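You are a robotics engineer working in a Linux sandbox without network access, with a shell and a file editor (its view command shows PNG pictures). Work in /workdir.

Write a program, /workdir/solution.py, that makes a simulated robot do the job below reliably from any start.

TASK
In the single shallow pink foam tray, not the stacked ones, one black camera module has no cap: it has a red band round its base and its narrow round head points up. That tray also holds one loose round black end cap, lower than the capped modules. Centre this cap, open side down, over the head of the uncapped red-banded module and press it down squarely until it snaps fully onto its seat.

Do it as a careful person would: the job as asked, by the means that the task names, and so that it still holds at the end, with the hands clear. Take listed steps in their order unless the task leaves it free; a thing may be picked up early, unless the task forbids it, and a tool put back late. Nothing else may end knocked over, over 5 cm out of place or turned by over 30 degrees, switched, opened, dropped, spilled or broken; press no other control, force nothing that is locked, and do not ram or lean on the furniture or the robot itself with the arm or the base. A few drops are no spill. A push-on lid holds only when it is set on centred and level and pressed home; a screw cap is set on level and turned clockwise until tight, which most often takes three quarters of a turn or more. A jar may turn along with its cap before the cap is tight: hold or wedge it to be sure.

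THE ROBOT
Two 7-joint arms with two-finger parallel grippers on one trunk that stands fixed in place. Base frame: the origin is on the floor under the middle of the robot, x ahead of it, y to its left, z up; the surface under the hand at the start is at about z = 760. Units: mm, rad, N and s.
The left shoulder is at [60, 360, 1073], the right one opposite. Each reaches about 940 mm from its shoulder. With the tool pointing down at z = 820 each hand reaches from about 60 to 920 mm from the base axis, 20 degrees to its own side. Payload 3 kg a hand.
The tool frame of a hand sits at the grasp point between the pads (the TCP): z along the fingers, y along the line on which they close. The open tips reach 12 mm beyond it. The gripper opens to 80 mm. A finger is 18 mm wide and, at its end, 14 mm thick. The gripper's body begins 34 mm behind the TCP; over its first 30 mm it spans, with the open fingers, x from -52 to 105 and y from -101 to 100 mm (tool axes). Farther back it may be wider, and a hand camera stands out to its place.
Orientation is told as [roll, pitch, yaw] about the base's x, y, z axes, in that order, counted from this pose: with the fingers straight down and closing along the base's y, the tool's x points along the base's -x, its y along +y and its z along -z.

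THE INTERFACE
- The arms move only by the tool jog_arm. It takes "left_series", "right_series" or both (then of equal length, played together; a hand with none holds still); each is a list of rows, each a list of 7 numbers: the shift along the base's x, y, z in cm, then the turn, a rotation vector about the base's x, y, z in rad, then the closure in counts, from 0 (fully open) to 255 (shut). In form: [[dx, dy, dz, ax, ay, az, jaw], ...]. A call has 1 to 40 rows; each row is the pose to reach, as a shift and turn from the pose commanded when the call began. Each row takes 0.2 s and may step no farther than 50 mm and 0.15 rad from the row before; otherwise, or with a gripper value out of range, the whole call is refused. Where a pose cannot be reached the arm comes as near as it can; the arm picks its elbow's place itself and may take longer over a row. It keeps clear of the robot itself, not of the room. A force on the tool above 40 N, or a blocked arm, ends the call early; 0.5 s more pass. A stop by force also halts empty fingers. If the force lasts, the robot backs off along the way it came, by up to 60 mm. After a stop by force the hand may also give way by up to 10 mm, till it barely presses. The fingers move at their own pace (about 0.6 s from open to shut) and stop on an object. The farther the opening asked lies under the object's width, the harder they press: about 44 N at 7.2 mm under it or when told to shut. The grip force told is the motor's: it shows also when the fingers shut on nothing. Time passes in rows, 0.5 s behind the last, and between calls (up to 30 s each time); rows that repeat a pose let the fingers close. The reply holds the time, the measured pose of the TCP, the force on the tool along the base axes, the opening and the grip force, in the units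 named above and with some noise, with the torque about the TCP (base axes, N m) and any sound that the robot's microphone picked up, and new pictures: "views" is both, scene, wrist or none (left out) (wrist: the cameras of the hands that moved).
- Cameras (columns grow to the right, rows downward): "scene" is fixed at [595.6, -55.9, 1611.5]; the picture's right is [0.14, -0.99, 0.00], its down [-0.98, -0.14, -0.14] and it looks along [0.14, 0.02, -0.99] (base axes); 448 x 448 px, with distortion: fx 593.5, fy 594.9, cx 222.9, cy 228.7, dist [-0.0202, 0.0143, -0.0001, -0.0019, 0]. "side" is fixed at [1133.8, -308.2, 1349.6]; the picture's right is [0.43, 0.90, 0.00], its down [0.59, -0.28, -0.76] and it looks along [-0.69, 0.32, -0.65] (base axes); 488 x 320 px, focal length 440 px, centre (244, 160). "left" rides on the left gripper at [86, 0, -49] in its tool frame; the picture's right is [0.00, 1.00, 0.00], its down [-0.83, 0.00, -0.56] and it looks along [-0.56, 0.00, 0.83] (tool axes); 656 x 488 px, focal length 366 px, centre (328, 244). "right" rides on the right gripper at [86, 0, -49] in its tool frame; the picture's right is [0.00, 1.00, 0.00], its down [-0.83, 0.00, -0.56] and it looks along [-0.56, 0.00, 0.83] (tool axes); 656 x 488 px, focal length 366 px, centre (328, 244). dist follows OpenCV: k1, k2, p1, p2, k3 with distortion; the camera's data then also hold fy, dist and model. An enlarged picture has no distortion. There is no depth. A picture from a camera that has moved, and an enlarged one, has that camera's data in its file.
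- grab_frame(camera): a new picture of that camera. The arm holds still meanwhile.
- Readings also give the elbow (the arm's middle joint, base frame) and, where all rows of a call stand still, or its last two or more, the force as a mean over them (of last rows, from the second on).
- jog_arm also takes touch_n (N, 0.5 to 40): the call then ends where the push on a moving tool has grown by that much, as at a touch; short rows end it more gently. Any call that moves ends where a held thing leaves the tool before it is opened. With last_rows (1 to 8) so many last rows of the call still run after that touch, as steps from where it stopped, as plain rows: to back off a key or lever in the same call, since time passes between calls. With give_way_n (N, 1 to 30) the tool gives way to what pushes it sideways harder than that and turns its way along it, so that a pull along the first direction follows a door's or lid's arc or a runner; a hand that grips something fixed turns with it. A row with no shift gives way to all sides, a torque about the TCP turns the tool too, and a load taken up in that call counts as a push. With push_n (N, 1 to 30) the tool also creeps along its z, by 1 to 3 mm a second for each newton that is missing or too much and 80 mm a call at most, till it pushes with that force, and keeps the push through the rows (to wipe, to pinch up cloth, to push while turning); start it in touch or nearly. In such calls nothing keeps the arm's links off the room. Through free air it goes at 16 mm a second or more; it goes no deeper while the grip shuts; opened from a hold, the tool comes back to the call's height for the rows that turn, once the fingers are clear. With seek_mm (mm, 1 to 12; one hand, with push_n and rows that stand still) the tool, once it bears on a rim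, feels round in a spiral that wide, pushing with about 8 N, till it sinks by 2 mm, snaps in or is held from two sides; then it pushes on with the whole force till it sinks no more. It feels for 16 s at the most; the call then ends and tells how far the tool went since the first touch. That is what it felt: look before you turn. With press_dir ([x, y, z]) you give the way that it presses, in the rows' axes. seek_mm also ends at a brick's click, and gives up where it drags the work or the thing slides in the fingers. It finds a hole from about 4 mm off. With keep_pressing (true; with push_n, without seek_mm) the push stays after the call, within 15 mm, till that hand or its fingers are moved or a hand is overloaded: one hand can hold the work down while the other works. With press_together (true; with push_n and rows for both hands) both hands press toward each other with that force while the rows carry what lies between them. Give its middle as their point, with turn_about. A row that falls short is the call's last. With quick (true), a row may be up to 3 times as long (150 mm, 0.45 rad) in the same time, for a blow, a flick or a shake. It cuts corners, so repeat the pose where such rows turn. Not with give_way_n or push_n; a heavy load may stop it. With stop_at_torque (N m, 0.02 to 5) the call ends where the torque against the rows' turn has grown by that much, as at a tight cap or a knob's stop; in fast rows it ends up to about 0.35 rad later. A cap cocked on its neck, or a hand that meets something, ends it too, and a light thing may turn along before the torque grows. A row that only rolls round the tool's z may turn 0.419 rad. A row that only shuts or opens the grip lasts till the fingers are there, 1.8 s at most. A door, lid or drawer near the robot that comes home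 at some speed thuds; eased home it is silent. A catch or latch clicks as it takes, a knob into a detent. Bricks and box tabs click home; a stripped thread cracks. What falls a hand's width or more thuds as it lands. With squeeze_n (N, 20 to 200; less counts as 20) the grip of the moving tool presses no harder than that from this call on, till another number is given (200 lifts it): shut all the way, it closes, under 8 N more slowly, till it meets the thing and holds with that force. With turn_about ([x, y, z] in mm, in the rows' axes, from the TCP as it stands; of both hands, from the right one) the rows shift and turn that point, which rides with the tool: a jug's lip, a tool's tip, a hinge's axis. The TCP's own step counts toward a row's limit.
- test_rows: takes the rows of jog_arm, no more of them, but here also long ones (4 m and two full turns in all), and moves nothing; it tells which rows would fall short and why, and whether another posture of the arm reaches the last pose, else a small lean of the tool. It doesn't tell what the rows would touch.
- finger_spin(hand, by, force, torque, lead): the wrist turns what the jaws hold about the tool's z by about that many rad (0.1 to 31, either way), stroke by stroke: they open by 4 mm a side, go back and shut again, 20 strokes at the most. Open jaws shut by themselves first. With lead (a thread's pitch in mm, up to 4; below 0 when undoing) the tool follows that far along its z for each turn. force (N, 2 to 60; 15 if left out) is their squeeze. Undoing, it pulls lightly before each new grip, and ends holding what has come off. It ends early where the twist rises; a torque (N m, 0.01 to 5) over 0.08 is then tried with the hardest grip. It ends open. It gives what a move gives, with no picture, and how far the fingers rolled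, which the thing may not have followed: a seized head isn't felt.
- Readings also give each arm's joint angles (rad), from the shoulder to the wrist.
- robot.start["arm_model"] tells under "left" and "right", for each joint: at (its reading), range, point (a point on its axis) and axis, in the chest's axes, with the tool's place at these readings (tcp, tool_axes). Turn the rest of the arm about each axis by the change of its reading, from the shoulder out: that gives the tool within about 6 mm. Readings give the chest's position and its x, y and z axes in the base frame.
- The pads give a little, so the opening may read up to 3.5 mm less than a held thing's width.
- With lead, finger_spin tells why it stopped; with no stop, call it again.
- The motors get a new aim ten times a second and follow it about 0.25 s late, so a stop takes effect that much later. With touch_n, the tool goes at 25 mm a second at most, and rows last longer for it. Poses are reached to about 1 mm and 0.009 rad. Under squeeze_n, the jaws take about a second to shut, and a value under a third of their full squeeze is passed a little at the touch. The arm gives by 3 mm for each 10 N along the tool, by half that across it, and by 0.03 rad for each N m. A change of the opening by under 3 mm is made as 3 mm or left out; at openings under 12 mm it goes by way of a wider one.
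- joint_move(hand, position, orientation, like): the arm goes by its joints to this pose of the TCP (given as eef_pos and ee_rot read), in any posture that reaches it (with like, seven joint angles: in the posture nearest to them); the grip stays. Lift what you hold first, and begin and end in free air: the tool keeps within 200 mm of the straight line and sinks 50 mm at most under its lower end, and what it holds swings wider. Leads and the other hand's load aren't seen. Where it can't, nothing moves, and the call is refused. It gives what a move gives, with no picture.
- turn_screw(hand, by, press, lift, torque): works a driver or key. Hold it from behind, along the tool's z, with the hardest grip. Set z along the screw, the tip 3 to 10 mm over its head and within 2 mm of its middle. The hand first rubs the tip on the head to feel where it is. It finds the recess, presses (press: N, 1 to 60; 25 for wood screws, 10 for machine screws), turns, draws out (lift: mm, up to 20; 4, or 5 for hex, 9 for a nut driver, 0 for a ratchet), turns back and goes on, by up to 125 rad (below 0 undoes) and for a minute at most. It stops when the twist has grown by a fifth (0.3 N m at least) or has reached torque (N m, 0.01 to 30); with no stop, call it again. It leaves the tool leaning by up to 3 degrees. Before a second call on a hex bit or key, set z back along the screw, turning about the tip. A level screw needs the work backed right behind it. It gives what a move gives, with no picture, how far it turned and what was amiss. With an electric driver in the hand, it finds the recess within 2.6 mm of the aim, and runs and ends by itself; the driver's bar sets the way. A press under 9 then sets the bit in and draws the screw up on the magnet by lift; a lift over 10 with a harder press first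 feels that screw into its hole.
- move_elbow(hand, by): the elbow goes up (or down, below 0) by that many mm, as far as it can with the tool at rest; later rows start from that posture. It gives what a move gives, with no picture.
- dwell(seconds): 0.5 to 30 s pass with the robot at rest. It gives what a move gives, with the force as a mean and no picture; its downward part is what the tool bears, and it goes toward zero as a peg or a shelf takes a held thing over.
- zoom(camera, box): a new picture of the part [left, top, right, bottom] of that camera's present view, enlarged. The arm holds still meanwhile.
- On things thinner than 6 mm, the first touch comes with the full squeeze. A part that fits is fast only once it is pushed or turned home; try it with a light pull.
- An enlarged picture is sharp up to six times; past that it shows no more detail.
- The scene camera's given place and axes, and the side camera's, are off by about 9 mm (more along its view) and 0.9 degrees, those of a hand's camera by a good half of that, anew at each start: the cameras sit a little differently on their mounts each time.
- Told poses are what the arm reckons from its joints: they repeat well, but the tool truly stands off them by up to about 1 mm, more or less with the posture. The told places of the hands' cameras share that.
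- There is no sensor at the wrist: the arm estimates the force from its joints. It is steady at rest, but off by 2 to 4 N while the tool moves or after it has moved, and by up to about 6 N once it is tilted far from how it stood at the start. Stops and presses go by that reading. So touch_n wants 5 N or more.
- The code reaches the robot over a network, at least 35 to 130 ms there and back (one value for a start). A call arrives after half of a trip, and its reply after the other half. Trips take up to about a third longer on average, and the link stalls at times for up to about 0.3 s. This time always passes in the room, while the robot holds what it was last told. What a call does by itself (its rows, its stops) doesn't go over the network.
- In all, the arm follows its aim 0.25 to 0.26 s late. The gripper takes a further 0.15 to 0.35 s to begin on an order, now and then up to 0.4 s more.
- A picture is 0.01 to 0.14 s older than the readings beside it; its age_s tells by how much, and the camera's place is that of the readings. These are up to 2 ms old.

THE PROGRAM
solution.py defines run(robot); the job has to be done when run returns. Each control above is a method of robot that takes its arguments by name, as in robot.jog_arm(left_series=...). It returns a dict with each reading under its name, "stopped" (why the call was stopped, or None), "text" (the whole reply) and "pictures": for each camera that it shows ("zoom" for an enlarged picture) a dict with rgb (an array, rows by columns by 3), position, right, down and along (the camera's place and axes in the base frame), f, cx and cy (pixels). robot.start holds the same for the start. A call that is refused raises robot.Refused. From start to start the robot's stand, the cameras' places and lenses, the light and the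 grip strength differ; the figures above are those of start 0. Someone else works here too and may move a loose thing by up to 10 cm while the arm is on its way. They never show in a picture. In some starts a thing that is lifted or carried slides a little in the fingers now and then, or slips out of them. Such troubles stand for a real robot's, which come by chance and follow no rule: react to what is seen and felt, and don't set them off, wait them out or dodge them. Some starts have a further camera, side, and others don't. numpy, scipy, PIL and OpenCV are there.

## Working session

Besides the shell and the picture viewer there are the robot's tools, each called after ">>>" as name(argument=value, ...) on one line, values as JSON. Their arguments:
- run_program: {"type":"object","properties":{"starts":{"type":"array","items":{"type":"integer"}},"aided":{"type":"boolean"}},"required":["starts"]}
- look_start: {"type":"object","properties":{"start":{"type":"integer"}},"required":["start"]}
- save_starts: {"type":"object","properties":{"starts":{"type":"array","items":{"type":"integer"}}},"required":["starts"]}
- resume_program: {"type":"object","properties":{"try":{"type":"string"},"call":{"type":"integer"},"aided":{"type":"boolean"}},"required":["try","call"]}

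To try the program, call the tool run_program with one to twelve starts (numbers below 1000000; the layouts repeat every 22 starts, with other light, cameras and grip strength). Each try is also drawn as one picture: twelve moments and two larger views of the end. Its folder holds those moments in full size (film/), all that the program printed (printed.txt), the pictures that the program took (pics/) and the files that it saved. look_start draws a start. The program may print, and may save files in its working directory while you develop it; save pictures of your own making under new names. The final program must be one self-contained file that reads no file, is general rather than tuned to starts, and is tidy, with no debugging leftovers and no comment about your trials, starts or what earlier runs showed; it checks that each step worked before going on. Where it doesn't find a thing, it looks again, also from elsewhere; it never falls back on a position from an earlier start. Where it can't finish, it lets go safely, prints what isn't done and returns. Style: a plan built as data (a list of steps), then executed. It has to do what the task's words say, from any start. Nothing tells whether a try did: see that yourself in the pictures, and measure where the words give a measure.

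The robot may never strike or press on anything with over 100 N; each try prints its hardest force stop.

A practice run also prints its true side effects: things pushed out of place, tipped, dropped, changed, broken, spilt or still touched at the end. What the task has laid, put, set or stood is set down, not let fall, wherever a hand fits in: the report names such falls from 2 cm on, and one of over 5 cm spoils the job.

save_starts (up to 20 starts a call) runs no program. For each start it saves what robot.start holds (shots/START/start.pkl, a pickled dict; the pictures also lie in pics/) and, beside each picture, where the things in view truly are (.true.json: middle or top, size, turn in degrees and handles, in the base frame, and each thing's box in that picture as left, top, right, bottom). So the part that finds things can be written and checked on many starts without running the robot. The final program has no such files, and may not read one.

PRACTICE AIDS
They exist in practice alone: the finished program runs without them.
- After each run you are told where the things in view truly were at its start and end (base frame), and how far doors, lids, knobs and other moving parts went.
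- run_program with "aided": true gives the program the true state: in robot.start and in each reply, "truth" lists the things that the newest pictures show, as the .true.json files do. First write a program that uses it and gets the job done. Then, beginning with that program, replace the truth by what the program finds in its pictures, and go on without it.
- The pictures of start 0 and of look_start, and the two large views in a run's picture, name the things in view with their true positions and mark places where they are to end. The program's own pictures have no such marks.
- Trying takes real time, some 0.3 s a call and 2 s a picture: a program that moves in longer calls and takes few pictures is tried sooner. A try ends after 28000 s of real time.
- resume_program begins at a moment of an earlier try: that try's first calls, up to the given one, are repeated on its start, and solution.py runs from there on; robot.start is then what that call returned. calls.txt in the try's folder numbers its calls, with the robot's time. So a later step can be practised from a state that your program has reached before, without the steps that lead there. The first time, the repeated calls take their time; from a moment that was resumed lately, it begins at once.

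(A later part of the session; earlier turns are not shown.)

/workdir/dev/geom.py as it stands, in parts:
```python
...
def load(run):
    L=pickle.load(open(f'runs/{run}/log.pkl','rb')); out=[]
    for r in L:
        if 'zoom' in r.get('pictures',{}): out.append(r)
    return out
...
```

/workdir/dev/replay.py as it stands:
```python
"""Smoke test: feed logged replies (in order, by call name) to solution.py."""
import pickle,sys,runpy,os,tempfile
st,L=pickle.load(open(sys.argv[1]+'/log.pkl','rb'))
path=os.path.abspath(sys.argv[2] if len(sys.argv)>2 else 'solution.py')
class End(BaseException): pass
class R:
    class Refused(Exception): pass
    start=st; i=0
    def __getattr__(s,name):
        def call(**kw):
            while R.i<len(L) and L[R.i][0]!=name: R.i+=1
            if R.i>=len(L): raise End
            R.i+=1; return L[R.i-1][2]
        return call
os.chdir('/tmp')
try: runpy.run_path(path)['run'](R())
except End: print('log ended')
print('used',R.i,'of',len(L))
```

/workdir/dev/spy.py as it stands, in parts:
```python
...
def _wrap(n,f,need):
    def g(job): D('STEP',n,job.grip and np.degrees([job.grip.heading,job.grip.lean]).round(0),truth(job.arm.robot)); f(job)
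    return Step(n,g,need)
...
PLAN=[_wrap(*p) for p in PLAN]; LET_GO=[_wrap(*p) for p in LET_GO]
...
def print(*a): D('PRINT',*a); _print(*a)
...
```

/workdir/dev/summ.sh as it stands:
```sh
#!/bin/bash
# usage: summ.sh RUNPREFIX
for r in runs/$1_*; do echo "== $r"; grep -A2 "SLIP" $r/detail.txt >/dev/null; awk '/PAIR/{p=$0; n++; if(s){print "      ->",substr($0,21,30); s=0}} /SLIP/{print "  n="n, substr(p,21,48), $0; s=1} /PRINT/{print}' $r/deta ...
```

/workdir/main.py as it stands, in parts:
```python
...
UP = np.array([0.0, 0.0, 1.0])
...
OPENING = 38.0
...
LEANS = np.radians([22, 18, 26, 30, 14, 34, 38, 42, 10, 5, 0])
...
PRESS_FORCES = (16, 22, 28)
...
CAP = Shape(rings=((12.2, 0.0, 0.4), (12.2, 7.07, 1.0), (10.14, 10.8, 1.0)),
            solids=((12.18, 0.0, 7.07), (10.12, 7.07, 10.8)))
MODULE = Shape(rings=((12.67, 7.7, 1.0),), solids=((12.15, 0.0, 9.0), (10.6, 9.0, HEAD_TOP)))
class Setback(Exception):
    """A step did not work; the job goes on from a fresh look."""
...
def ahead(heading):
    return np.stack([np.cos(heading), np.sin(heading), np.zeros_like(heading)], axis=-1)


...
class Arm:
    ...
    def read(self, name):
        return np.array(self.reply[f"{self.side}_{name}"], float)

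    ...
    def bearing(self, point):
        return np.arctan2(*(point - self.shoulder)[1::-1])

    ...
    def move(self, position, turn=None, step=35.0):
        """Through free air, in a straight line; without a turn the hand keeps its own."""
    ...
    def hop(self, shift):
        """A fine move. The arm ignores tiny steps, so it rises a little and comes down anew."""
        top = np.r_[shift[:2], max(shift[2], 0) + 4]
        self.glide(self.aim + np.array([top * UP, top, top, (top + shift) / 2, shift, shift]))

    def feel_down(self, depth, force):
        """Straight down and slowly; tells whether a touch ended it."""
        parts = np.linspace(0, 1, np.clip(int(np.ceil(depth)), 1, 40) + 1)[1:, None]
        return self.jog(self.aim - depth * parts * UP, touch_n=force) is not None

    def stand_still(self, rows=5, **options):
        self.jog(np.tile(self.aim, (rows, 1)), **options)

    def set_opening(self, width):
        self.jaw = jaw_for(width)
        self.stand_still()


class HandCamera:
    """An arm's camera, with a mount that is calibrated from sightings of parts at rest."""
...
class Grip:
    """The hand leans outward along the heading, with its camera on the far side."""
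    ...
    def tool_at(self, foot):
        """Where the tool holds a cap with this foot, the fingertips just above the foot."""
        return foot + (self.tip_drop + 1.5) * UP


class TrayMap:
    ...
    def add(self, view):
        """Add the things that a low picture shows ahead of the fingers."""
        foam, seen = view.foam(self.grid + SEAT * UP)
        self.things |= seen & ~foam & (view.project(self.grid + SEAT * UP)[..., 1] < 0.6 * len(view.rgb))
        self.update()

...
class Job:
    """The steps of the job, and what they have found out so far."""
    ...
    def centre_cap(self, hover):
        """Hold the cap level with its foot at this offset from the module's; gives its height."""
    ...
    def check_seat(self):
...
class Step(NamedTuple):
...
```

>>> run_program(starts=[2,4], aided=true)

```text
start 2: the program ran to its end; ended at 75 s after 60 calls; force stops 0; side effects: none; picture: runs/014_start2/film.png
truly, at the start (base frame, mm): red-banded reject module middle [790.0, -50.0, 778.0], turned -90.0 degrees; round cap middle [757.0, -201.0, 785.0], turned 80.0 degrees; camera module middle [757.0, -201.0, 778.0], turned 80.0 degrees; round cap middle [764.0, -166.0, 785.0], turned -150.0 degrees; round cap middle [789.0, -203.0, 785.0], turned -140.0 degrees; camera module middle [764.0, -166.0, 778.0], turned -150.0 degrees; camera module middle [789.0, -203.0, 778.0], turned -140.0 degrees; round cap middle [798.0, -158.0, 785.0], turned -145.0 degrees; camera module middle [878.0, -286.0, 823.0], turned -97.0 degrees; camera module middle [878.0, -319.0, 823.0], turned -81.0 degrees; camera module middle [798.0, -158.0, 778.0], turned -145.0 degrees; camera module middle [877.0, -353.0, 823.0], turned -88.0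 degrees; camera module middle [876.0, -386.0, 823.0], turned -84.0 degrees; camera module middle [877.0, -420.0, 823.0], turned -87.0 degrees; camera module middle [911.0, -319.0, 823.0], turned -90.0 degrees; camera module middle [912.0, -286.0, 823.0], turned -93.0 degrees
truly, at the end (base frame, mm): red-banded reject module middle [791.0, -49.0, 778.0], turned -90.0 degrees; round cap middle [791.0, -49.0, 785.0], turned -96.0 degrees; round cap middle [764.0, -166.0, 785.0], turned -150.0 degrees; round cap middle [798.0, -158.0, 785.0], turned -145.0 degrees; camera module middle [764.0, -166.0, 778.0], turned -150.0 degrees; camera module middle [798.0, -158.0, 778.0], turned -145.0 degrees; round cap middle [757.0, -201.0, 785.0], turned 80.0 degrees; round cap middle [789.0, -203.0, 785.0], turned -140.0 degrees; camera module middle [757.0, -201.0, 778.0], turned 80.0 degrees; camera module middle [789.0, -203.0, 778.0], turned -140.0 degrees; foam work tray middle [931.0, -51.0, 774.0], turned -90.0 degrees; camera module middle [878.0, -286.0, 823.0], turned -97.0 degrees; round cap middle [1041.0, 110.0, 785.0], turned -160.0 degrees; round cap middle [1090.0, -60.0, 785.0], turned 160.0 degrees; camera module middle [1041.0, 110.0, 778.0], turned -160.0 degrees; camera module middle [1090.0, -60.0, 778.0], turned 160.0 degrees
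cap +0.3 mm over its seat, 0.1 mm off centre, tilted 0.4 degrees, snap heard
done: the cap is snapped onto the red-banded module

start 4: the program ran to its end; ended at 65 s after 50 calls; force stops 0; side effects: none; picture: runs/014_start4/film.png
truly, at the start (base frame, mm): red-banded reject module middle [740.0, -50.0, 778.0], turned -90.0 degrees; round cap middle [707.0, -201.0, 785.0], turned 80.0 degrees; round cap middle [714.0, -166.0, 785.0], turned -150.0 degrees; camera module middle [707.0, -201.0, 778.0], turned 80.0 degrees; camera module middle [714.0, -166.0, 778.0], turned -150.0 degrees; round cap middle [739.0, -203.0, 785.0], turned -140.0 degrees; round cap middle [748.0, -158.0, 785.0], turned -145.0 degrees; camera module middle [739.0, -203.0, 778.0], turned -140.0 degrees; camera module middle [748.0, -158.0, 778.0], turned -145.0 degrees; foam channel tray middle [909.0, 442.0, 953.0], turned -88.0 degrees; foam stacking tray middle [910.0, 427.0, 918.0], turned -90.0 degrees; round cap middle [750.0, 40.0, 774.0], turned -90.0 degrees; foam stacking tray middle [914.0, 424.0, 872.0], turned -91.0 degrees; camera module middle [828.0, -286.0, 823.0], turned -97.0 degrees; foam stacking tray middle [881.0, 409.0, 782.0], turned -88.0 degrees; foam stacking tray middle [910.0, 420.0, 827.0], turned -90.0 degrees
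truly, at the end (base frame, mm): red-banded reject module middle [741.0, -50.0, 778.0], turned -91.0 degrees; round cap middle [741.0, -50.0, 785.0], turned -97.0 degrees; round cap middle [714.0, -166.0, 785.0], turned -150.0 degrees; round cap middle [748.0, -158.0, 785.0], turned -145.0 degrees; camera module middle [714.0, -166.0, 778.0], turned -150.0 degrees; camera module middle [748.0, -158.0, 778.0], turned -145.0 degrees; round cap middle [707.0, -201.0, 785.0], turned 80.0 degrees; round cap middle [739.0, -203.0, 785.0], turned -140.0 degrees; camera module middle [707.0, -201.0, 778.0], turned 80.0 degrees; camera module middle [739.0, -203.0, 778.0], turned -140.0 degrees; foam work tray middle [881.0, -51.0, 774.0], turned -90.0 degrees; camera module middle [828.0, -286.0, 823.0], turned -97.0 degrees; camera module middle [862.0, -286.0, 823.0], turned -93.0 degrees; camera module middle [828.0, -319.0, 823.0], turned -81.0 degrees; round cap middle [1040.0, -60.0, 785.0], turned 160.0 degrees; round cap middle [991.0, 110.0, 785.0], turned -160.0 degrees
cap +0.1 mm over its seat, 0.0 mm off centre, tilted 0.5 degrees, snap heard
done: the cap is snapped onto the red-banded module
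```

```bash
cd /workdir && dev/summ.sh 014
```

```text
== runs/014_start2
  n=10 [ 0.1  -0.03 21.47] tilt [-0.2 -0.2] seat [790.0    SLIP True lag 0.9
      -> [-0.01 -0.   11.98] tilt [-0.2
PRINT cap +0.3 mm over its seat, 0.1 mm off centre, tilted 0.4 degrees, snap heard
PRINT done: the cap is snapped onto the red-banded module
== runs/014_start4
  n=5 [-0.17  0.28 21.51] tilt [-0.1 -0.7] seat [739.4    SLIP True lag 1.0
      -> [ 0.03  0.25 12.24] tilt [-0.4
PRINT cap +0.1 mm over its seat, 0.0 mm off centre, tilted 0.5 degrees, snap heard
PRINT done: the cap is snapped onto the red-banded module
```

```bash
cd /workdir && grep "PAIR\|STEP\|mount" runs/014_start2/detail.txt | cut -c1-130
```

```text
STEP park the idle arm None 
STEP find the module and the loose cap None [([790.0, -50.0, 778.0], 0)]
     mount [ 0.   1.4 -2.1] [-0.0013  0.0003  0.0002] place 0 [793.71 -50.84 766.9 ]
     mount [ 0.   1.4 -2.1] [-0.0013  0.0003  0.0002] place 1 [803.05  38.76 768.09]
STEP map the tray from above None [([790.0, -50.0, 778.0], 0), ([800.0, 40.0, 774.0], 0)]
     mount [ 1.1 -0.3 -3.6] [ 0.0014 -0.0013 -0.001 ] place 1 [800.02  39.32 767.49]
     mount [ 1.1 -0.3 -3.9] [ 0.0017 -0.0013 -0.001 ] place 0 [790.2  -50.34 766.44]
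STEP choose a grip None [([790.0, -50.0, 778.0], 0), ([800.0, 40.0, 774.0], 0)]
STEP go over the cap [28. 22.] [([790.0, -50.0, 778.0], 0), ([800.0, 40.0, 774.0], 0)]
     mount [ 1.6 -0.2 -3.7] [ 0.0016 -0.0026 -0.0067] place 1 [799.66  39.54 766.84]
     mount [ 2.3 -1.9 -3.6] [-0.0036 -0.0047 -0.0069] place 1 [800.01  39.5  766.25]
STEP grasp the cap [28. 22.] [([790.0, -50.0, 778.0], 0), ([800.0, 40.0, 774.0], 0)]
     mount [ 1.9 -1.6 -3.6] [-0.0027 -0.0037 -0.0075] place 1 [799.87  39.52 766.21]
STEP lift the cap [28. 22.] [([790.0, -50.0, 778.0], 0), ([800.0, 40.0, 774.0], 1)]
STEP carry the cap to the module [28. 22.] [([790.0, -50.0, 778.0], 0), ([800.0, 39.0, 802.0], 1)]
     mount [ 2.1 -0.9 -5.7] [-0.0025 -0.0046 -0.005 ] place 0 [789.87 -50.48 768.41]
STEP centre the cap and set it over the head [23. 22.] [([790.0, -50.0, 778.0], 0), ([767.0, -61.0, 801.0], 1)]
   PAIR out/side/up [-0.36 -0.33 22.54] tilt [-0. -1.] seat [789.69 -50.64 768.41] [([790.0, -50.0, 778.0], 0), ([790.0, -51.0, 79
   PAIR out/side/up [ 0.39 -0.07 23.91] tilt [-0.1 -0.2] seat [789.83 -50.57 768.41] [([790.0, -50.0, 778.0], 0), ([790.0, -50.0, 
   PAIR out/side/up [-0.23 -0.44 20.95] tilt [-0.2 -0.2] seat [789.85 -50.65 768.41] [([790.0, -50.0, 778.0], 0), ([790.0, -51.0, 
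   PAIR out/side/up [-0.06  0.45 21.99] tilt [-0.3 -0.2] seat [789.8  -50.74 768.41] [([790.0, -50.0, 778.0], 0), ([790.0, -50.0, 
   PAIR out/side/up [-0.18 -0.28 20.88] tilt [-0.2 -0.2] seat [789.8  -50.6  768.41] [([790.0, -50.0, 778.0], 0), ([790.0, -50.0, 
   PAIR out/side/up [-0.28 -0.47 21.8 ] tilt [-0.2 -0.2] seat [789.71 -50.8  768.41] [([790.0, -50.0, 778.0], 0), ([790.0, -51.0, 
   PAIR out/side/up [ 0.38  0.78 21.  ] tilt [-0.1 -0.2] seat [789.86 -50.56 768.41] [([790.0, -50.0, 778.0], 0), ([790.0, -49.0, 
   PAIR out/side/up [ 0.51 -0.49 21.14] tilt [-0.2 -0.2] seat [789.8  -50.6  768.41] [([790.0, -50.0, 778.0], 0), ([791.0, -50.0, 
   PAIR out/side/up [-0.61  0.1  21.13] tilt [-0.1 -0.3] seat [789.99 -50.72 768.41] [([790.0, -50.0, 778.0], 0), ([789.0, -50.0, 
   PAIR out/side/up [ 0.1  -0.03 21.47] tilt [-0.2 -0.2] seat [790.01 -50.65 768.41] [([790.0, -50.0, 778.0], 0), ([790.0, -50.0, 
   PAIR out/side/up [-0.01 -0.   11.98] tilt [-0.2 -0.2] seat [789.87 -50.43 768.41] [([790.0, -50.0, 778.0], 0), ([790.0, -50.0, 
STEP press the cap home and open the fingers [23. 22.] [([790.0, -50.0, 778.0], 0), ([790.0, -50.0, 786.0], 0)]
STEP confirm that the cap is seated [23. 22.] [([791.0, -49.0, 778.0], 0), ([791.0, -49.0, 785.0], 0)]
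STEP come to rest [23. 22.] [([791.0, -49.0, 778.0], 0), ([791.0, -49.0, 785.0], 0)]
STEP carry the cap to free floor [23. 22.] [([791.0, -49.0, 778.0], 0), ([791.0, -49.0, 785.0], 0)]
STEP set the cap down [23. 22.] [([791.0, -49.0, 778.0], 0), ([791.0, -49.0, 785.0], 0)]
STEP open the fingers [23. 22.] [([791.0, -49.0, 778.0], 0), ([791.0, -49.0, 785.0], 0)]
STEP take the hand away [23. 22.] [([791.0, -49.0, 778.0], 0), ([791.0, -49.0, 785.0], 0)]
```

>>> run_program(starts=[9,6,7,8,10,11], aided=true)

```text
start 9: the program ran to its end; ended at 77 s after 62 calls; force stops 0; side effects: none; picture: runs/015_start9/film.png
truly, at the start (base frame, mm): red-banded reject module middle [740.0, -50.0, 778.0], turned -90.0 degrees; round cap middle [707.0, -201.0, 785.0], turned 80.0 degrees; camera module middle [707.0, -201.0, 778.0], turned 80.0 degrees; round cap middle [739.0, -203.0, 785.0], turned -140.0 degrees; round cap middle [714.0, -166.0, 785.0], turned -150.0 degrees; camera module middle [739.0, -203.0, 778.0], turned -140.0 degrees; camera module middle [714.0, -166.0, 778.0], turned -150.0 degrees; round cap middle [748.0, -158.0, 785.0], turned -145.0 degrees; camera module middle [828.0, -286.0, 823.0], turned -97.0 degrees; camera module middle [828.0, -319.0, 823.0], turned -81.0 degrees; camera module middle [748.0, -158.0, 778.0], turned -145.0 degrees; camera module middle [827.0, -353.0, 823.0], turned -88.0 degrees; round cap middle [900.0, 301.0, 965.0], turned 139.0 degrees; camera module middle [900.0, 301.0, 958.0], turned 139.0 degrees; round cap middle [901.0, 273.0, 965.0], turned 128.0 degrees; camera module middle [901.0, 273.0, 958.0], turned 128.0 degrees
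truly, at the end (base frame, mm): red-banded reject module middle [741.0, -52.0, 778.0], turned -90.0 degrees; round cap middle [741.0, -52.0, 785.0], turned -96.0 degrees; round cap middle [748.0, -158.0, 785.0], turned -145.0 degrees; round cap middle [714.0, -166.0, 785.0], turned -150.0 degrees; camera module middle [748.0, -158.0, 778.0], turned -145.0 degrees; camera module middle [714.0, -166.0, 778.0], turned -150.0 degrees; round cap middle [707.0, -201.0, 785.0], turned 80.0 degrees; round cap middle [739.0, -203.0, 785.0], turned -140.0 degrees; camera module middle [707.0, -201.0, 778.0], turned 80.0 degrees; camera module middle [739.0, -203.0, 778.0], turned -140.0 degrees; foam work tray middle [881.0, -51.0, 774.0], turned -90.0 degrees; camera module middle [828.0, -286.0, 823.0], turned -97.0 degrees; camera module middle [862.0, -286.0, 823.0], turned -93.0 degrees; camera module middle [828.0, -319.0, 823.0], turned -81.0 degrees; camera module middle [895.0, -286.0, 823.0], turned -92.0 degrees; camera module middle [861.0, -319.0, 823.0], turned -90.0 degrees
cap -0.1 mm over its seat, 0.2 mm off centre, tilted 0.3 degrees, snap heard
done: the cap is snapped onto the red-banded module

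start 6: the program ran to its end; ended at 61 s after 48 calls; force stops 0; side effects: none; picture: runs/015_start6/film.png
truly, at the start (base frame, mm): red-banded reject module middle [790.0, -100.0, 778.0], turned -90.0 degrees; round cap middle [800.0, -10.0, 774.0], turned -90.0 degrees; round cap middle [757.0, -251.0, 785.0], turned 80.0 degrees; round cap middle [764.0, -216.0, 785.0], turned -150.0 degrees; camera module middle [757.0, -251.0, 778.0], turned 80.0 degrees; camera module middle [764.0, -216.0, 778.0], turned -150.0 degrees; round cap middle [789.0, -253.0, 785.0], turned -140.0 degrees; round cap middle [798.0, -208.0, 785.0], turned -145.0 degrees; camera module middle [789.0, -253.0, 778.0], turned -140.0 degrees; round cap middle [951.0, 223.0, 965.0], turned 128.0 degrees; camera module middle [798.0, -208.0, 778.0], turned -145.0 degrees; round cap middle [950.0, 251.0, 965.0], turned 139.0 degrees
truly, at the end (base frame, mm): red-banded reject module middle [791.0, -100.0, 778.0], turned -90.0 degrees; round cap middle [791.0, -100.0, 785.0], turned -96.0 degrees; round cap middle [764.0, -216.0, 785.0], turned -150.0 degrees; round cap middle [798.0, -208.0, 785.0], turned -145.0 degrees; camera module middle [764.0, -216.0, 778.0], turned -150.0 degrees; camera module middle [798.0, -208.0, 778.0], turned -145.0 degrees; round cap middle [757.0, -251.0, 785.0], turned 80.0 degrees; round cap middle [789.0, -253.0, 785.0], turned -140.0 degrees; camera module middle [757.0, -251.0, 778.0], turned 80.0 degrees; camera module middle [789.0, -253.0, 778.0], turned -140.0 degrees; foam work tray middle [931.0, -101.0, 774.0], turned -90.0 degrees; camera module middle [878.0, -336.0, 823.0], turned -97.0 degrees; camera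 module middle [912.0, -336.0, 823.0], turned -93.0 degrees; camera module middle [878.0, -369.0, 823.0], turned -81.0 degrees; camera module middle [945.0, -336.0, 823.0], turned -93.0 degrees; camera module middle [911.0, -369.0, 823.0], turned -90.0 degrees
cap -0.2 mm over its seat, 0.3 mm off centre, tilted 0.4 degrees, snap heard
done: the cap is snapped onto the red-banded module

start 7: the program ran to its end; ended at 63 s after 50 calls; force stops 0; side effects: none; picture: runs/015_start7/film.png
truly, at the start (base frame, mm): red-banded reject module middle [740.0, -50.0, 778.0], turned -90.0 degrees; round cap middle [707.0, -201.0, 785.0], turned 80.0 degrees; round cap middle [714.0, -166.0, 785.0], turned -150.0 degrees; camera module middle [707.0, -201.0, 778.0], turned 80.0 degrees; camera module middle [714.0, -166.0, 778.0], turned -150.0 degrees; round cap middle [739.0, -203.0, 785.0], turned -140.0 degrees; round cap middle [748.0, -158.0, 785.0], turned -145.0 degrees; camera module middle [739.0, -203.0, 778.0], turned -140.0 degrees; camera module middle [748.0, -158.0, 778.0], turned -145.0 degrees; round cap middle [750.0, 40.0, 774.0], turned -90.0 degrees; camera module middle [828.0, -286.0, 823.0], turned -97.0 degrees; camera module middle [828.0, -319.0, 823.0], turned -81.0 degrees; round cap middle [901.0, 273.0, 965.0], turned 128.0 degrees; round cap middle [900.0, 301.0, 965.0], turned 139.0 degrees; camera module middle [827.0, -353.0, 823.0], turned -88.0 degrees; camera module middle [862.0, -286.0, 823.0], turned -93.0 degrees
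truly, at the end (base frame, mm): red-banded reject module middle [741.0, -50.0, 778.0], turned -90.0 degrees; round cap middle [741.0, -50.0, 785.0], turned -96.0 degrees; round cap middle [714.0, -166.0, 785.0], turned -150.0 degrees; round cap middle [748.0, -158.0, 785.0], turned -145.0 degrees; camera module middle [714.0, -166.0, 778.0], turned -150.0 degrees; camera module middle [748.0, -158.0, 778.0], turned -145.0 degrees; round cap middle [707.0, -201.0, 785.0], turned 80.0 degrees; round cap middle [739.0, -203.0, 785.0], turned -140.0 degrees; camera module middle [707.0, -201.0, 778.0], turned 80.0 degrees; camera module middle [739.0, -203.0, 778.0], turned -140.0 degrees; foam work tray middle [881.0, -51.0, 774.0], turned -90.0 degrees; camera module middle [828.0, -286.0, 823.0], turned -97.0 degrees; camera module middle [862.0, -286.0, 823.0], turned -93.0 degrees; camera module middle [828.0, -319.0, 823.0], turned -81.0 degrees; camera module middle [895.0, -286.0, 823.0], turned -93.0 degrees; camera module middle [861.0, -319.0, 823.0], turned -90.0 degrees
cap -0.0 mm over its seat, 0.1 mm off centre, tilted 0.7 degrees, snap heard
done: the cap is snapped onto the red-banded module

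start 8: the program ran to its end; ended at 57 s after 44 calls; force stops 0; side effects: none; picture: runs/015_start8/film.png
truly, at the start (base frame, mm): red-banded reject module middle [790.0, -50.0, 778.0], turned -90.0 degrees; round cap middle [757.0, -201.0, 785.0], turned 80.0 degrees; round cap middle [764.0, -166.0, 785.0], turned -150.0 degrees; camera module middle [757.0, -201.0, 778.0], turned 80.0 degrees; camera module middle [764.0, -166.0, 778.0], turned -150.0 degrees; round cap middle [789.0, -203.0, 785.0], turned -140.0 degrees; camera module middle [789.0, -203.0, 778.0], turned -140.0 degrees; round cap middle [798.0, -158.0, 785.0], turned -145.0 degrees; camera module middle [798.0, -158.0, 778.0], turned -145.0 degrees; camera module middle [878.0, -286.0, 823.0], turned -97.0 degrees; camera module middle [878.0, -319.0, 823.0], turned -81.0 degrees; camera module middle [877.0, -353.0, 823.0], turned -88.0 degrees; camera module middle [912.0, -286.0, 823.0], turned -93.0 degrees; camera module middle [911.0, -319.0, 823.0], turned -90.0 degrees; camera module middle [910.0, -354.0, 823.0], turned -90.0 degrees; round cap middle [800.0, 40.0, 774.0], turned -90.0 degrees
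truly, at the end (base frame, mm): red-banded reject module middle [791.0, -50.0, 778.0], turned -90.0 degrees; round cap middle [791.0, -50.0, 785.0], turned -96.0 degrees; round cap middle [764.0, -166.0, 785.0], turned -150.0 degrees; round cap middle [798.0, -158.0, 785.0], turned -145.0 degrees; camera module middle [764.0, -166.0, 778.0], turned -150.0 degrees; camera module middle [798.0, -158.0, 778.0], turned -145.0 degrees; round cap middle [757.0, -201.0, 785.0], turned 80.0 degrees; round cap middle [789.0, -203.0, 785.0], turned -140.0 degrees; camera module middle [757.0, -201.0, 778.0], turned 80.0 degrees; camera module middle [789.0, -203.0, 778.0], turned -140.0 degrees; foam work tray middle [931.0, -51.0, 774.0], turned -90.0 degrees; camera module middle [878.0, -286.0, 823.0], turned -97.0 degrees; camera module middle [878.0, -319.0, 823.0], turned -81.0 degrees; cardboard pad middle [987.0, -374.0, 808.0], turned -91.0 degrees; white blister tray middle [995.0, -371.0, 817.0], turned -91.0 degrees; cardboard pad middle [989.0, -373.0, 801.0], turned -91.0 degrees
cap +0.0 mm over its seat, 0.2 mm off centre, tilted 0.4 degrees, snap heard
done: the cap is snapped onto the red-banded module

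start 10: the program ran to its end; ended at 63 s after 50 calls; force stops 0; side effects: none; picture: runs/015_start10/film.png
truly, at the start (base frame, mm): red-banded reject module middle [790.0, -50.0, 778.0], turned -90.0 degrees; round cap middle [757.0, -201.0, 785.0], turned 80.0 degrees; round cap middle [951.0, 273.0, 965.0], turned 128.0 degrees; camera module middle [757.0, -201.0, 778.0], turned 80.0 degrees; round cap middle [764.0, -166.0, 785.0], turned -150.0 degrees; camera module middle [764.0, -166.0, 778.0], turned -150.0 degrees; round cap middle [789.0, -203.0, 785.0], turned -140.0 degrees; camera module middle [789.0, -203.0, 778.0], turned -140.0 degrees; foam channel tray middle [959.0, 442.0, 953.0], turned -88.0 degrees; round cap middle [798.0, -158.0, 785.0], turned -145.0 degrees; camera module middle [798.0, -158.0, 778.0], turned -145.0 degrees; foam stacking tray middle [960.0, 428.0, 918.0], turned -90.0 degrees; foam stacking tray middle [964.0, 424.0, 872.0], turned -91.0 degrees; round cap middle [800.0, 40.0, 774.0], turned -90.0 degrees; camera module middle [878.0, -286.0, 823.0], turned -97.0 degrees; foam stacking tray middle [960.0, 420.0, 827.0], turned -90.0 degrees
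truly, at the end (base frame, mm): red-banded reject module middle [791.0, -49.0, 778.0], turned -90.0 degrees; round cap middle [791.0, -49.0, 785.0], turned -96.0 degrees; round cap middle [764.0, -166.0, 785.0], turned -150.0 degrees; round cap middle [798.0, -158.0, 785.0], turned -145.0 degrees; camera module middle [764.0, -166.0, 778.0], turned -150.0 degrees; camera module middle [798.0, -158.0, 778.0], turned -145.0 degrees; round cap middle [757.0, -201.0, 785.0], turned 80.0 degrees; round cap middle [789.0, -203.0, 785.0], turned -140.0 degrees; camera module middle [757.0, -201.0, 778.0], turned 80.0 degrees; camera module middle [789.0, -203.0, 778.0], turned -140.0 degrees; foam work tray middle [931.0, -51.0, 774.0], turned -90.0 degrees; camera module middle [878.0, -286.0, 823.0], turned -97.0 degrees; camera module middle [912.0, -286.0, 823.0], turned -93.0 degrees; camera module middle [878.0, -319.0, 823.0], turned -81.0 degrees; camera module middle [945.0, -286.0, 823.0], turned -92.0 degrees; camera module middle [911.0, -319.0, 823.0], turned -90.0 degrees
cap +0.0 mm over its seat, 0.2 mm off centre, tilted 0.3 degrees, snap heard
done: the cap is snapped onto the red-banded module

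start 11: the program ran to its end; ended at 69 s after 52 calls; force stops 0; side effects: none; picture: runs/015_start11/film.png
truly, at the start (base frame, mm): red-banded reject module middle [790.0, -50.0, 778.0], turned -90.0 degrees; round cap middle [757.0, -201.0, 785.0], turned 80.0 degrees; camera module middle [757.0, -201.0, 778.0], turned 80.0 degrees; round cap middle [951.0, 273.0, 965.0], turned 128.0 degrees; round cap middle [764.0, -166.0, 785.0], turned -150.0 degrees; round cap middle [789.0, -203.0, 785.0], turned -140.0 degrees; camera module middle [951.0, 273.0, 958.0], turned 128.0 degrees; round cap middle [950.0, 301.0, 965.0], turned 139.0 degrees; camera module middle [950.0, 301.0, 958.0], turned 139.0 degrees; camera module middle [764.0, -166.0, 778.0], turned -150.0 degrees; camera module middle [789.0, -203.0, 778.0], turned -140.0 degrees; round cap middle [798.0, -158.0, 785.0], turned -145.0 degrees; round cap middle [800.0, 40.0, 774.0], turned -90.0 degrees; round cap middle [978.0, 273.0, 965.0], turned 140.0 degrees; camera module middle [978.0, 273.0, 958.0], turned 140.0 degrees; camera module middle [798.0, -158.0, 778.0], turned -145.0 degrees
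truly, at the end (base frame, mm): red-banded reject module middle [792.0, -51.0, 778.0], turned -90.0 degrees; round cap middle [792.0, -51.0, 785.0], turned -96.0 degrees; round cap middle [798.0, -158.0, 785.0], turned -145.0 degrees; round cap middle [764.0, -166.0, 785.0], turned -150.0 degrees; camera module middle [798.0, -158.0, 778.0], turned -145.0 degrees; camera module middle [764.0, -166.0, 778.0], turned -150.0 degrees; round cap middle [757.0, -201.0, 785.0], turned 80.0 degrees; round cap middle [789.0, -203.0, 785.0], turned -140.0 degrees; camera module middle [757.0, -201.0, 778.0], turned 80.0 degrees; camera module middle [789.0, -203.0, 778.0], turned -140.0 degrees; foam work tray middle [931.0, -51.0, 774.0], turned -90.0 degrees; camera module middle [878.0, -286.0, 823.0], turned -97.0 degrees; camera module middle [912.0, -286.0, 823.0], turned -93.0 degrees; camera module middle [878.0, -319.0, 823.0], turned -81.0 degrees; camera module middle [945.0, -286.0, 823.0], turned -93.0 degrees; camera module middle [911.0, -319.0, 823.0], turned -90.0 degrees
cap -0.1 mm over its seat, 0.2 mm off centre, tilted 0.1 degrees, snap heard
done: the cap is snapped onto the red-banded module
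```

```bash
cd /workdir && dev/summ.sh 015 | grep -v PRINT
```

```text
== runs/015_start10
  n=5 [-0.08  0.05 21.51] tilt [-0.5 -0.2] seat [789.4    SLIP True lag 1.5
      -> [-0.26  0.05 11.91] tilt [-0.5
== runs/015_start11
  n=6 [ 0.03  0.28 21.36] tilt [ 0.  -0.1] seat [789.3    SLIP True lag 1.0
      -> [ 0.06  0.35 12.2 ] tilt [-0.2
== runs/015_start6
  n=4 [-0.   -0.22 21.09] tilt [-0.1  0.1] seat [ 789.    SLIP True lag 0.5
      -> [-0.1  -0.24 12.14] tilt [-0.2
== runs/015_start7
  n=5 [-0.11  0.05 21.5 ] tilt [ 0.2 -0.1] seat [739.5    SLIP True lag 1.1
      -> [-0.13  0.08 12.17] tilt [ 0. 
== runs/015_start8
  n=2 [-0.23  0.   21.48] tilt [-0.  -0.1] seat [789.9    SLIP True lag 1.1
      -> [-0.13 -0.31 12.22] tilt [-0. 
== runs/015_start9
  n=4 [ 0.22  0.2  21.18] tilt [-0.1 -0. ] seat [740.5    SLIP False lag 1.9
      -> [ 0.3   0.3  19.71] tilt [ 0. 
  n=10 [-0.04 -0.09 21.86] tilt [-0.  -0.1] seat [740.4    SLIP True lag 1.5
      -> [ 0.15 -0.12 12.03] tilt [-0.1
```

```bash
cd /workdir && cat > dev/scen.py <<'E'


# ---- development scenarios
ONCE=set()
def once(k):
    if k in ONCE: return False
    ONCE.add(k); return True
def after(name,f):
    i=[n for n,s in enumerate(PLAN) if s.name.startswith(name)][0]
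    PLAN.insert(i+1,Step('DEV '+f.__name__,f,lambda job: once(f)))
def visit(job):
    g=Grip(job.arm.bearing(job.module),np.radians(22))
    job.arm.move(g.tool_at(job.module)+110*UP,g.turn); job.arm.move(g.tool_at(job.module)+45*UP); job.arm.stand_still(); job.arm.move(g.tool_at(job.module)+150*UP)
def drop(job):
    job.arm.set_opening(36); job.arm.set_opening(0)
def drop_at(out,side,h=21.5):
    def dropper(job):
        hd=job.grip.heading
        job.centre_cap(np.r_[0,0,21.5]); job.arm.hop(out*ahead(hd)+side*ahead(hd+np.pi/2)+(h-21.5)*UP); drop(job)
    return dropper
def setup(name,*a):
    global PRESS_FORCES, LEANS
    if name=='visit': after('map the tray',visit)
    if name=='drop': after('lift the cap',drop)
    if name=='drop_at': after('carry the cap to the module',drop_at(*a))
    if name=='weak':
        def weak(job): job.arm.set_opening(OPENING); job.check_seat()
        after('centre the cap',weak)
    if name=='done':
        def again(job): raise Setback('DEV again')
        after('press the cap',again)
    if name=='lean': LEANS=np.radians(a)
    if name=='shift':
        def shift(job):
            i=job.index[CAP if a[0]=='cap' else MODULE]; d=np.r_[a[1],a[2],0]; job.camera.places[i]=job.camera.places[i]+d
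            job.camera.sightings=[(k,(t[0]+d,t[1]) if k==i else t,l) for k,t,l in job.camera.sightings]
        after(a[3],shift)
    if name=='pivot':
        def pivot(job):
            hd=job.grip.heading; job.centre_cap(np.r_[0,0,21.5]); job.arm.hop(a[0]*ahead(hd)); job.arm.feel_down(9,force=12); job.arm.move(job.arm.position+8*UP)
        after('carry the cap to the module',pivot)
    if name=='left':
        init=Job.__init__
        def left(self,robot):
            init(self,robot); self.arm,self.idle=self.idle,self.arm; self.camera=HandCamera(self.arm)
        Job.__init__=left
_run0=run
def run(robot):
    key=min(KEYS,key=lambda k:np.linalg.norm(np.subtract(KEYS[k],robot.start['right_eef_pos'])))
    print('scenario',SCEN[key])
    for s in SCEN[key] if isinstance(SCEN[key],list) else [SCEN[key]]: setup(*s)
    PLAN[:]=[_wrap(*p) if p.name.startswith('DEV') else p for p in PLAN]
    _run0(robot)
E
cat > dev/mk.py <<'E'
import sys,pickle
scen=eval(sys.argv[1])
keys={k:pickle.load(open(f'shots/{k}/start.pkl','rb'))['right_eef_pos'] for k in scen}
open('solution.py','w').write(open('main.py').read()+open('dev/scen.py').read()+f'KEYS={keys}\nSCEN={scen}\n'+open('dev/spy.py').read())
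E
python dev/mk.py "{2:('visit',),9:('visit',),0:('drop',)}" && timeout 250 python dev/replay.py runs/014_start2 2>&1 | tail -4
```

```text
could not take the hand away: the arm fell short of its aim
could not find the module and the loose cap: the arm fell short of its aim
log ended
used 60 of 60
```

>>> run_program(starts=[2,9,0], aided=true)

```text
start 2: the program ran to its end; ended at 71 s after 52 calls; force stops 0; side effects: none; picture: runs/016_start2/film.png
truly, at the start (base frame, mm): red-banded reject module middle [790.0, -50.0, 778.0], turned -90.0 degrees; round cap middle [757.0, -201.0, 785.0], turned 80.0 degrees; camera module middle [757.0, -201.0, 778.0], turned 80.0 degrees; round cap middle [764.0, -166.0, 785.0], turned -150.0 degrees; round cap middle [789.0, -203.0, 785.0], turned -140.0 degrees; camera module middle [764.0, -166.0, 778.0], turned -150.0 degrees; camera module middle [789.0, -203.0, 778.0], turned -140.0 degrees; round cap middle [798.0, -158.0, 785.0], turned -145.0 degrees; camera module middle [878.0, -286.0, 823.0], turned -97.0 degrees; camera module middle [878.0, -319.0, 823.0], turned -81.0 degrees; camera module middle [798.0, -158.0, 778.0], turned -145.0 degrees; camera module middle [877.0, -353.0, 823.0], turned -88.0 degrees; camera module middle [876.0, -386.0, 823.0], turned -84.0 degrees; camera module middle [877.0, -420.0, 823.0], turned -87.0 degrees; camera module middle [911.0, -319.0, 823.0], turned -90.0 degrees; camera module middle [912.0, -286.0, 823.0], turned -93.0 degrees
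truly, at the end (base frame, mm): red-banded reject module middle [791.0, -50.0, 778.0], turned -90.0 degrees; round cap middle [791.0, -50.0, 785.0], turned -96.0 degrees; round cap middle [764.0, -166.0, 785.0], turned -150.0 degrees; round cap middle [798.0, -158.0, 785.0], turned -145.0 degrees; camera module middle [764.0, -166.0, 778.0], turned -150.0 degrees; camera module middle [798.0, -158.0, 778.0], turned -145.0 degrees; round cap middle [757.0, -201.0, 785.0], turned 80.0 degrees; round cap middle [789.0, -203.0, 785.0], turned -140.0 degrees; camera module middle [757.0, -201.0, 778.0], turned 80.0 degrees; camera module middle [789.0, -203.0, 778.0], turned -140.0 degrees; foam work tray middle [931.0, -51.0, 774.0], turned -90.0 degrees; camera module middle [878.0, -286.0, 823.0], turned -97.0 degrees; round cap middle [1090.0, -60.0, 785.0], turned 160.0 degrees; round cap middle [1041.0, 110.0, 785.0], turned -160.0 degrees; camera module middle [1090.0, -60.0, 778.0], turned 160.0 degrees; camera module middle [1041.0, 110.0, 778.0], turned -160.0 degrees
scenario ('visit',)
cap -0.2 mm over its seat, 0.3 mm off centre, tilted 0.4 degrees, snap heard
done: the cap is snapped onto the red-banded module

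start 9: the program ran to its end; ended at 74 s after 54 calls; force stops 0; side effects: none; picture: runs/016_start9/film.png
truly, at the start (base frame, mm): red-banded reject module middle [740.0, -50.0, 778.0], turned -90.0 degrees; round cap middle [707.0, -201.0, 785.0], turned 80.0 degrees; camera module middle [707.0, -201.0, 778.0], turned 80.0 degrees; round cap middle [739.0, -203.0, 785.0], turned -140.0 degrees; round cap middle [714.0, -166.0, 785.0], turned -150.0 degrees; camera module middle [739.0, -203.0, 778.0], turned -140.0 degrees; camera module middle [714.0, -166.0, 778.0], turned -150.0 degrees; round cap middle [748.0, -158.0, 785.0], turned -145.0 degrees; camera module middle [828.0, -286.0, 823.0], turned -97.0 degrees; camera module middle [828.0, -319.0, 823.0], turned -81.0 degrees; camera module middle [748.0, -158.0, 778.0], turned -145.0 degrees; camera module middle [827.0, -353.0, 823.0], turned -88.0 degrees; round cap middle [900.0, 301.0, 965.0], turned 139.0 degrees; camera module middle [900.0, 301.0, 958.0], turned 139.0 degrees; round cap middle [901.0, 273.0, 965.0], turned 128.0 degrees; camera module middle [901.0, 273.0, 958.0], turned 128.0 degrees
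truly, at the end (base frame, mm): red-banded reject module middle [740.0, -50.0, 778.0], turned -90.0 degrees; round cap middle [740.0, -50.0, 785.0], turned -96.0 degrees; round cap middle [748.0, -158.0, 785.0], turned -145.0 degrees; round cap middle [714.0, -166.0, 785.0], turned -150.0 degrees; camera module middle [748.0, -158.0, 778.0], turned -145.0 degrees; camera module middle [714.0, -166.0, 778.0], turned -150.0 degrees; round cap middle [707.0, -201.0, 785.0], turned 80.0 degrees; round cap middle [739.0, -203.0, 785.0], turned -140.0 degrees; camera module middle [707.0, -201.0, 778.0], turned 80.0 degrees; camera module middle [739.0, -203.0, 778.0], turned -140.0 degrees; foam work tray middle [881.0, -51.0, 774.0], turned -90.0 degrees; camera module middle [828.0, -286.0, 823.0], turned -97.0 degrees; camera module middle [862.0, -286.0, 823.0], turned -93.0 degrees; camera module middle [828.0, -319.0, 823.0], turned -81.0 degrees; camera module middle [895.0, -286.0, 823.0], turned -92.0 degrees; camera module middle [861.0, -319.0, 823.0], turned -90.0 degrees
scenario ('visit',)
cap +0.1 mm over its seat, 0.1 mm off centre, tilted 0.4 degrees, snap heard
done: the cap is snapped onto the red-banded module

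start 0: the program ran to its end; ended at 105 s after 75 calls; force stops 0; side effects: none; picture: runs/016_start0/film.png
truly, at the start (base frame, mm): red-banded reject module middle [790.0, -100.0, 778.0], turned -90.0 degrees; round cap middle [757.0, -251.0, 785.0], turned 80.0 degrees; round cap middle [764.0, -216.0, 785.0], turned -150.0 degrees; camera module middle [757.0, -251.0, 778.0], turned 80.0 degrees; camera module middle [764.0, -216.0, 778.0], turned -150.0 degrees; round cap middle [800.0, -10.0, 774.0], turned -90.0 degrees; round cap middle [789.0, -253.0, 785.0], turned -140.0 degrees; round cap middle [798.0, -208.0, 785.0], turned -145.0 degrees; camera module middle [789.0, -253.0, 778.0], turned -140.0 degrees; camera module middle [798.0, -208.0, 778.0], turned -145.0 degrees; camera module middle [878.0, -336.0, 823.0], turned -97.0 degrees; camera module middle [878.0, -369.0, 823.0], turned -81.0 degrees; foam stacking tray middle [960.0, 377.0, 918.0], turned -90.0 degrees; foam channel tray middle [959.0, 392.0, 953.0], turned -88.0 degrees; foam stacking tray middle [931.0, 359.0, 782.0], turned -88.0 degrees; foam stacking tray middle [964.0, 374.0, 872.0], turned -91.0 degrees
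truly, at the end (base frame, mm): red-banded reject module middle [791.0, -99.0, 778.0], turned -90.0 degrees; round cap middle [791.0, -99.0, 785.0], turned -96.0 degrees; round cap middle [764.0, -216.0, 785.0], turned -150.0 degrees; round cap middle [798.0, -208.0, 785.0], turned -145.0 degrees; camera module middle [764.0, -216.0, 778.0], turned -150.0 degrees; camera module middle [798.0, -208.0, 778.0], turned -145.0 degrees; round cap middle [757.0, -251.0, 785.0], turned 80.0 degrees; round cap middle [789.0, -253.0, 785.0], turned -140.0 degrees; camera module middle [757.0, -251.0, 778.0], turned 80.0 degrees; camera module middle [789.0, -253.0, 778.0], turned -140.0 degrees; foam work tray middle [931.0, -101.0, 774.0], turned -90.0 degrees; camera module middle [878.0, -336.0, 823.0], turned -97.0 degrees; camera module middle [912.0, -336.0, 823.0], turned -93.0 degrees; camera module middle [945.0, -336.0, 823.0], turned -93.0 degrees; camera module middle [979.0, -337.0, 823.0], turned -90.0 degrees; round cap middle [1047.0, -259.0, 785.0], turned -165.0 degrees
scenario ('drop',)
could not centre the cap and set it over the head: the cap slipped out of the fingers
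cap -0.2 mm over its seat, 0.2 mm off centre, tilted 0.4 degrees, snap heard
done: the cap is snapped onto the red-banded module
```

```bash
cd /workdir && sed -n '/^def run/,$p' runs/007_start2/solution.py | head -50 | cut -c1-220; python - <<'E'
import pickle
for n in (2,4,9,3,5):
    L=pickle.load(open(f'runs/007_start{n}/log.pkl','rb'))
    print('start',n); last=None
    for r in L[:16]:
        red=[t['centre'] for t in r.get('truth',[]) if 'red' in t['name']]
        k=(r['right_eef_pos'],red)
        if last is None or red!=last[1] or abs(k[0][2]-last[0][2])>2: print('  ',r['time'],r['right_eef_pos'],r['right_ee_rot'],r['right_grip_width'],red)
        last=k
E
```

```text
def run(robot):
    buf=io.StringIO()
    with contextlib.redirect_stdout(buf):
        try: notes=work(robot)
        except Exception as e:
            import traceback; notes=[traceback.format_exc()]
    open('detail.txt','w').write(buf.getvalue())
    print(*notes,sep='\n')
def work(robot):
    a=Arm(robot,'right'); l=Arm(robot,'left'); notes=[]; S={}
    def upd(tag):
        T=a.last['truth']
        for t in T:
            k='red' if 'red' in t['name'] else 'cap' if t['name']=='round cap' and (t['centre'][2]<783 or ('red' in S and np.hypot(*(t['centre']-S['red'])[:2])<20)) else None
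            if k:
                c=np.array(t['centre'])
                if k not in S or np.abs(c-S[k]).max()>1.5 or t['tilt']>3: notes.append(f"{tag} t={a.last['time']} {k} {t['centre']} yaw {t['yaw']} tilt {t['tilt']}")
                S[k]=c
    upd('start')
    l.go([420,380,1080])
    a.go([700,-60,950],[0,0,0.3],views='wrist'); upd('v1')
    a.zoom(S['red']); a.zoom(S['cap'])
    mid=(S['red']+S['cap'])/2
    a.go([mid[0]-90,-90,900],[0,0,1.9],views='wrist'); upd('v2'); a.zoom(S['red']); a.zoom(S['cap'])
    mid=(S['red']+S['cap'])/2
    a.go([mid[0]-60,mid[1]-30,890],lean(mid,20),views='wrist'); upd('v3'); a.zoom(S['red']); a.zoom(S['cap'])
    a.go(S['red']+(-15,-5,50),lean(S['red'],20),views='wrist'); upd('red'); a.zoom(S['red'])
    if np.abs(S['cap'][1]-S['red'][1])>100: pickle.dump(a.log,open('log.pkl','wb')); return notes
    for k in range(3):
        cap=S['cap'].copy()
        a.go(cap+(-15,-5,50),lean(cap,20),jaw=jawfor(44),views='wrist'); upd('cap'); a.zoom(S['cap'])
        if np.abs(cap-S['cap']).max()>3: continue
        a.go([cap[0],cap[1],784.5],lean(cap,20),step=10,views='wrist'); upd('down'); a.zoom(S['cap'])
        if np.abs(cap-S['cap']).max()<3: break
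        a.go(a.p+(0,0,45))
    a.still(6,jaw=255,views='wrist'); a.zoom(cap); upd('shut')
    a.go(a.p+(0,0,28),step=10,views='wrist'); a.zoom(a.p-(0,0,8)); notes.append(f"w {a.get('grip_width')} {a.last['stopped']}")
    red=S['red']; o=lean(red,20); out=-np.array([np.cos(o[2]),np.sin(o[2]),0])
    a.go(np.array([red[0],red[1],813])-25*out,o,views='wrist'); upd('near'); a.zoom(S['red']); a.zoom(a.p-(0,0,8)); notes.append(f"w {a.get('grip_width')} {a.last['stopped']}")
    red=S['red']
    a.go([red[0],red[1],807.5],o,views='wrist',step=10); upd('hover'); a.zoom(a.p-(0,0,14),26)
    a.go(a.p-(0,0,14),o,step=1,hold=0,touch_n=6,views='wrist'); upd('touch'); a.zoom(a.p-(0,0,12),26); notes.append(f"touch at {a.p} w {a.get('grip_width')}")
    if a.p[2]<799:
        a.still(8,push_n=16,press_dir=[0,0,-1],views='wrist'); upd('press'); notes.append(f"{a.p} {a.last.get('heard')}")
    else:
        a.still(6,push_n=16,seek_mm=3,press_dir=[0,0,-1],views='wrist'); upd('seek'); notes.append(f"{a.p} {a.last.get('heard')} {a.last['stopped']}")
    a.still(5,jaw=jawfor(44))
    a.go(a.p+(-10,0,35),views='wrist'); upd('end'); a.zoom(S['red'])
    pickle.dump(a.log,open('log.pkl','wb'))
    return notes
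start 2
   4.8 [699.6, -59.4, 949.3] [0.002, -0.002, 0.297] 79.9 [[790.0, -50.0, 778.0]]Traceback (most recent call last):
  File "<stdin>", line 7, in <module>
KeyError: 'right_eef_pos'
```

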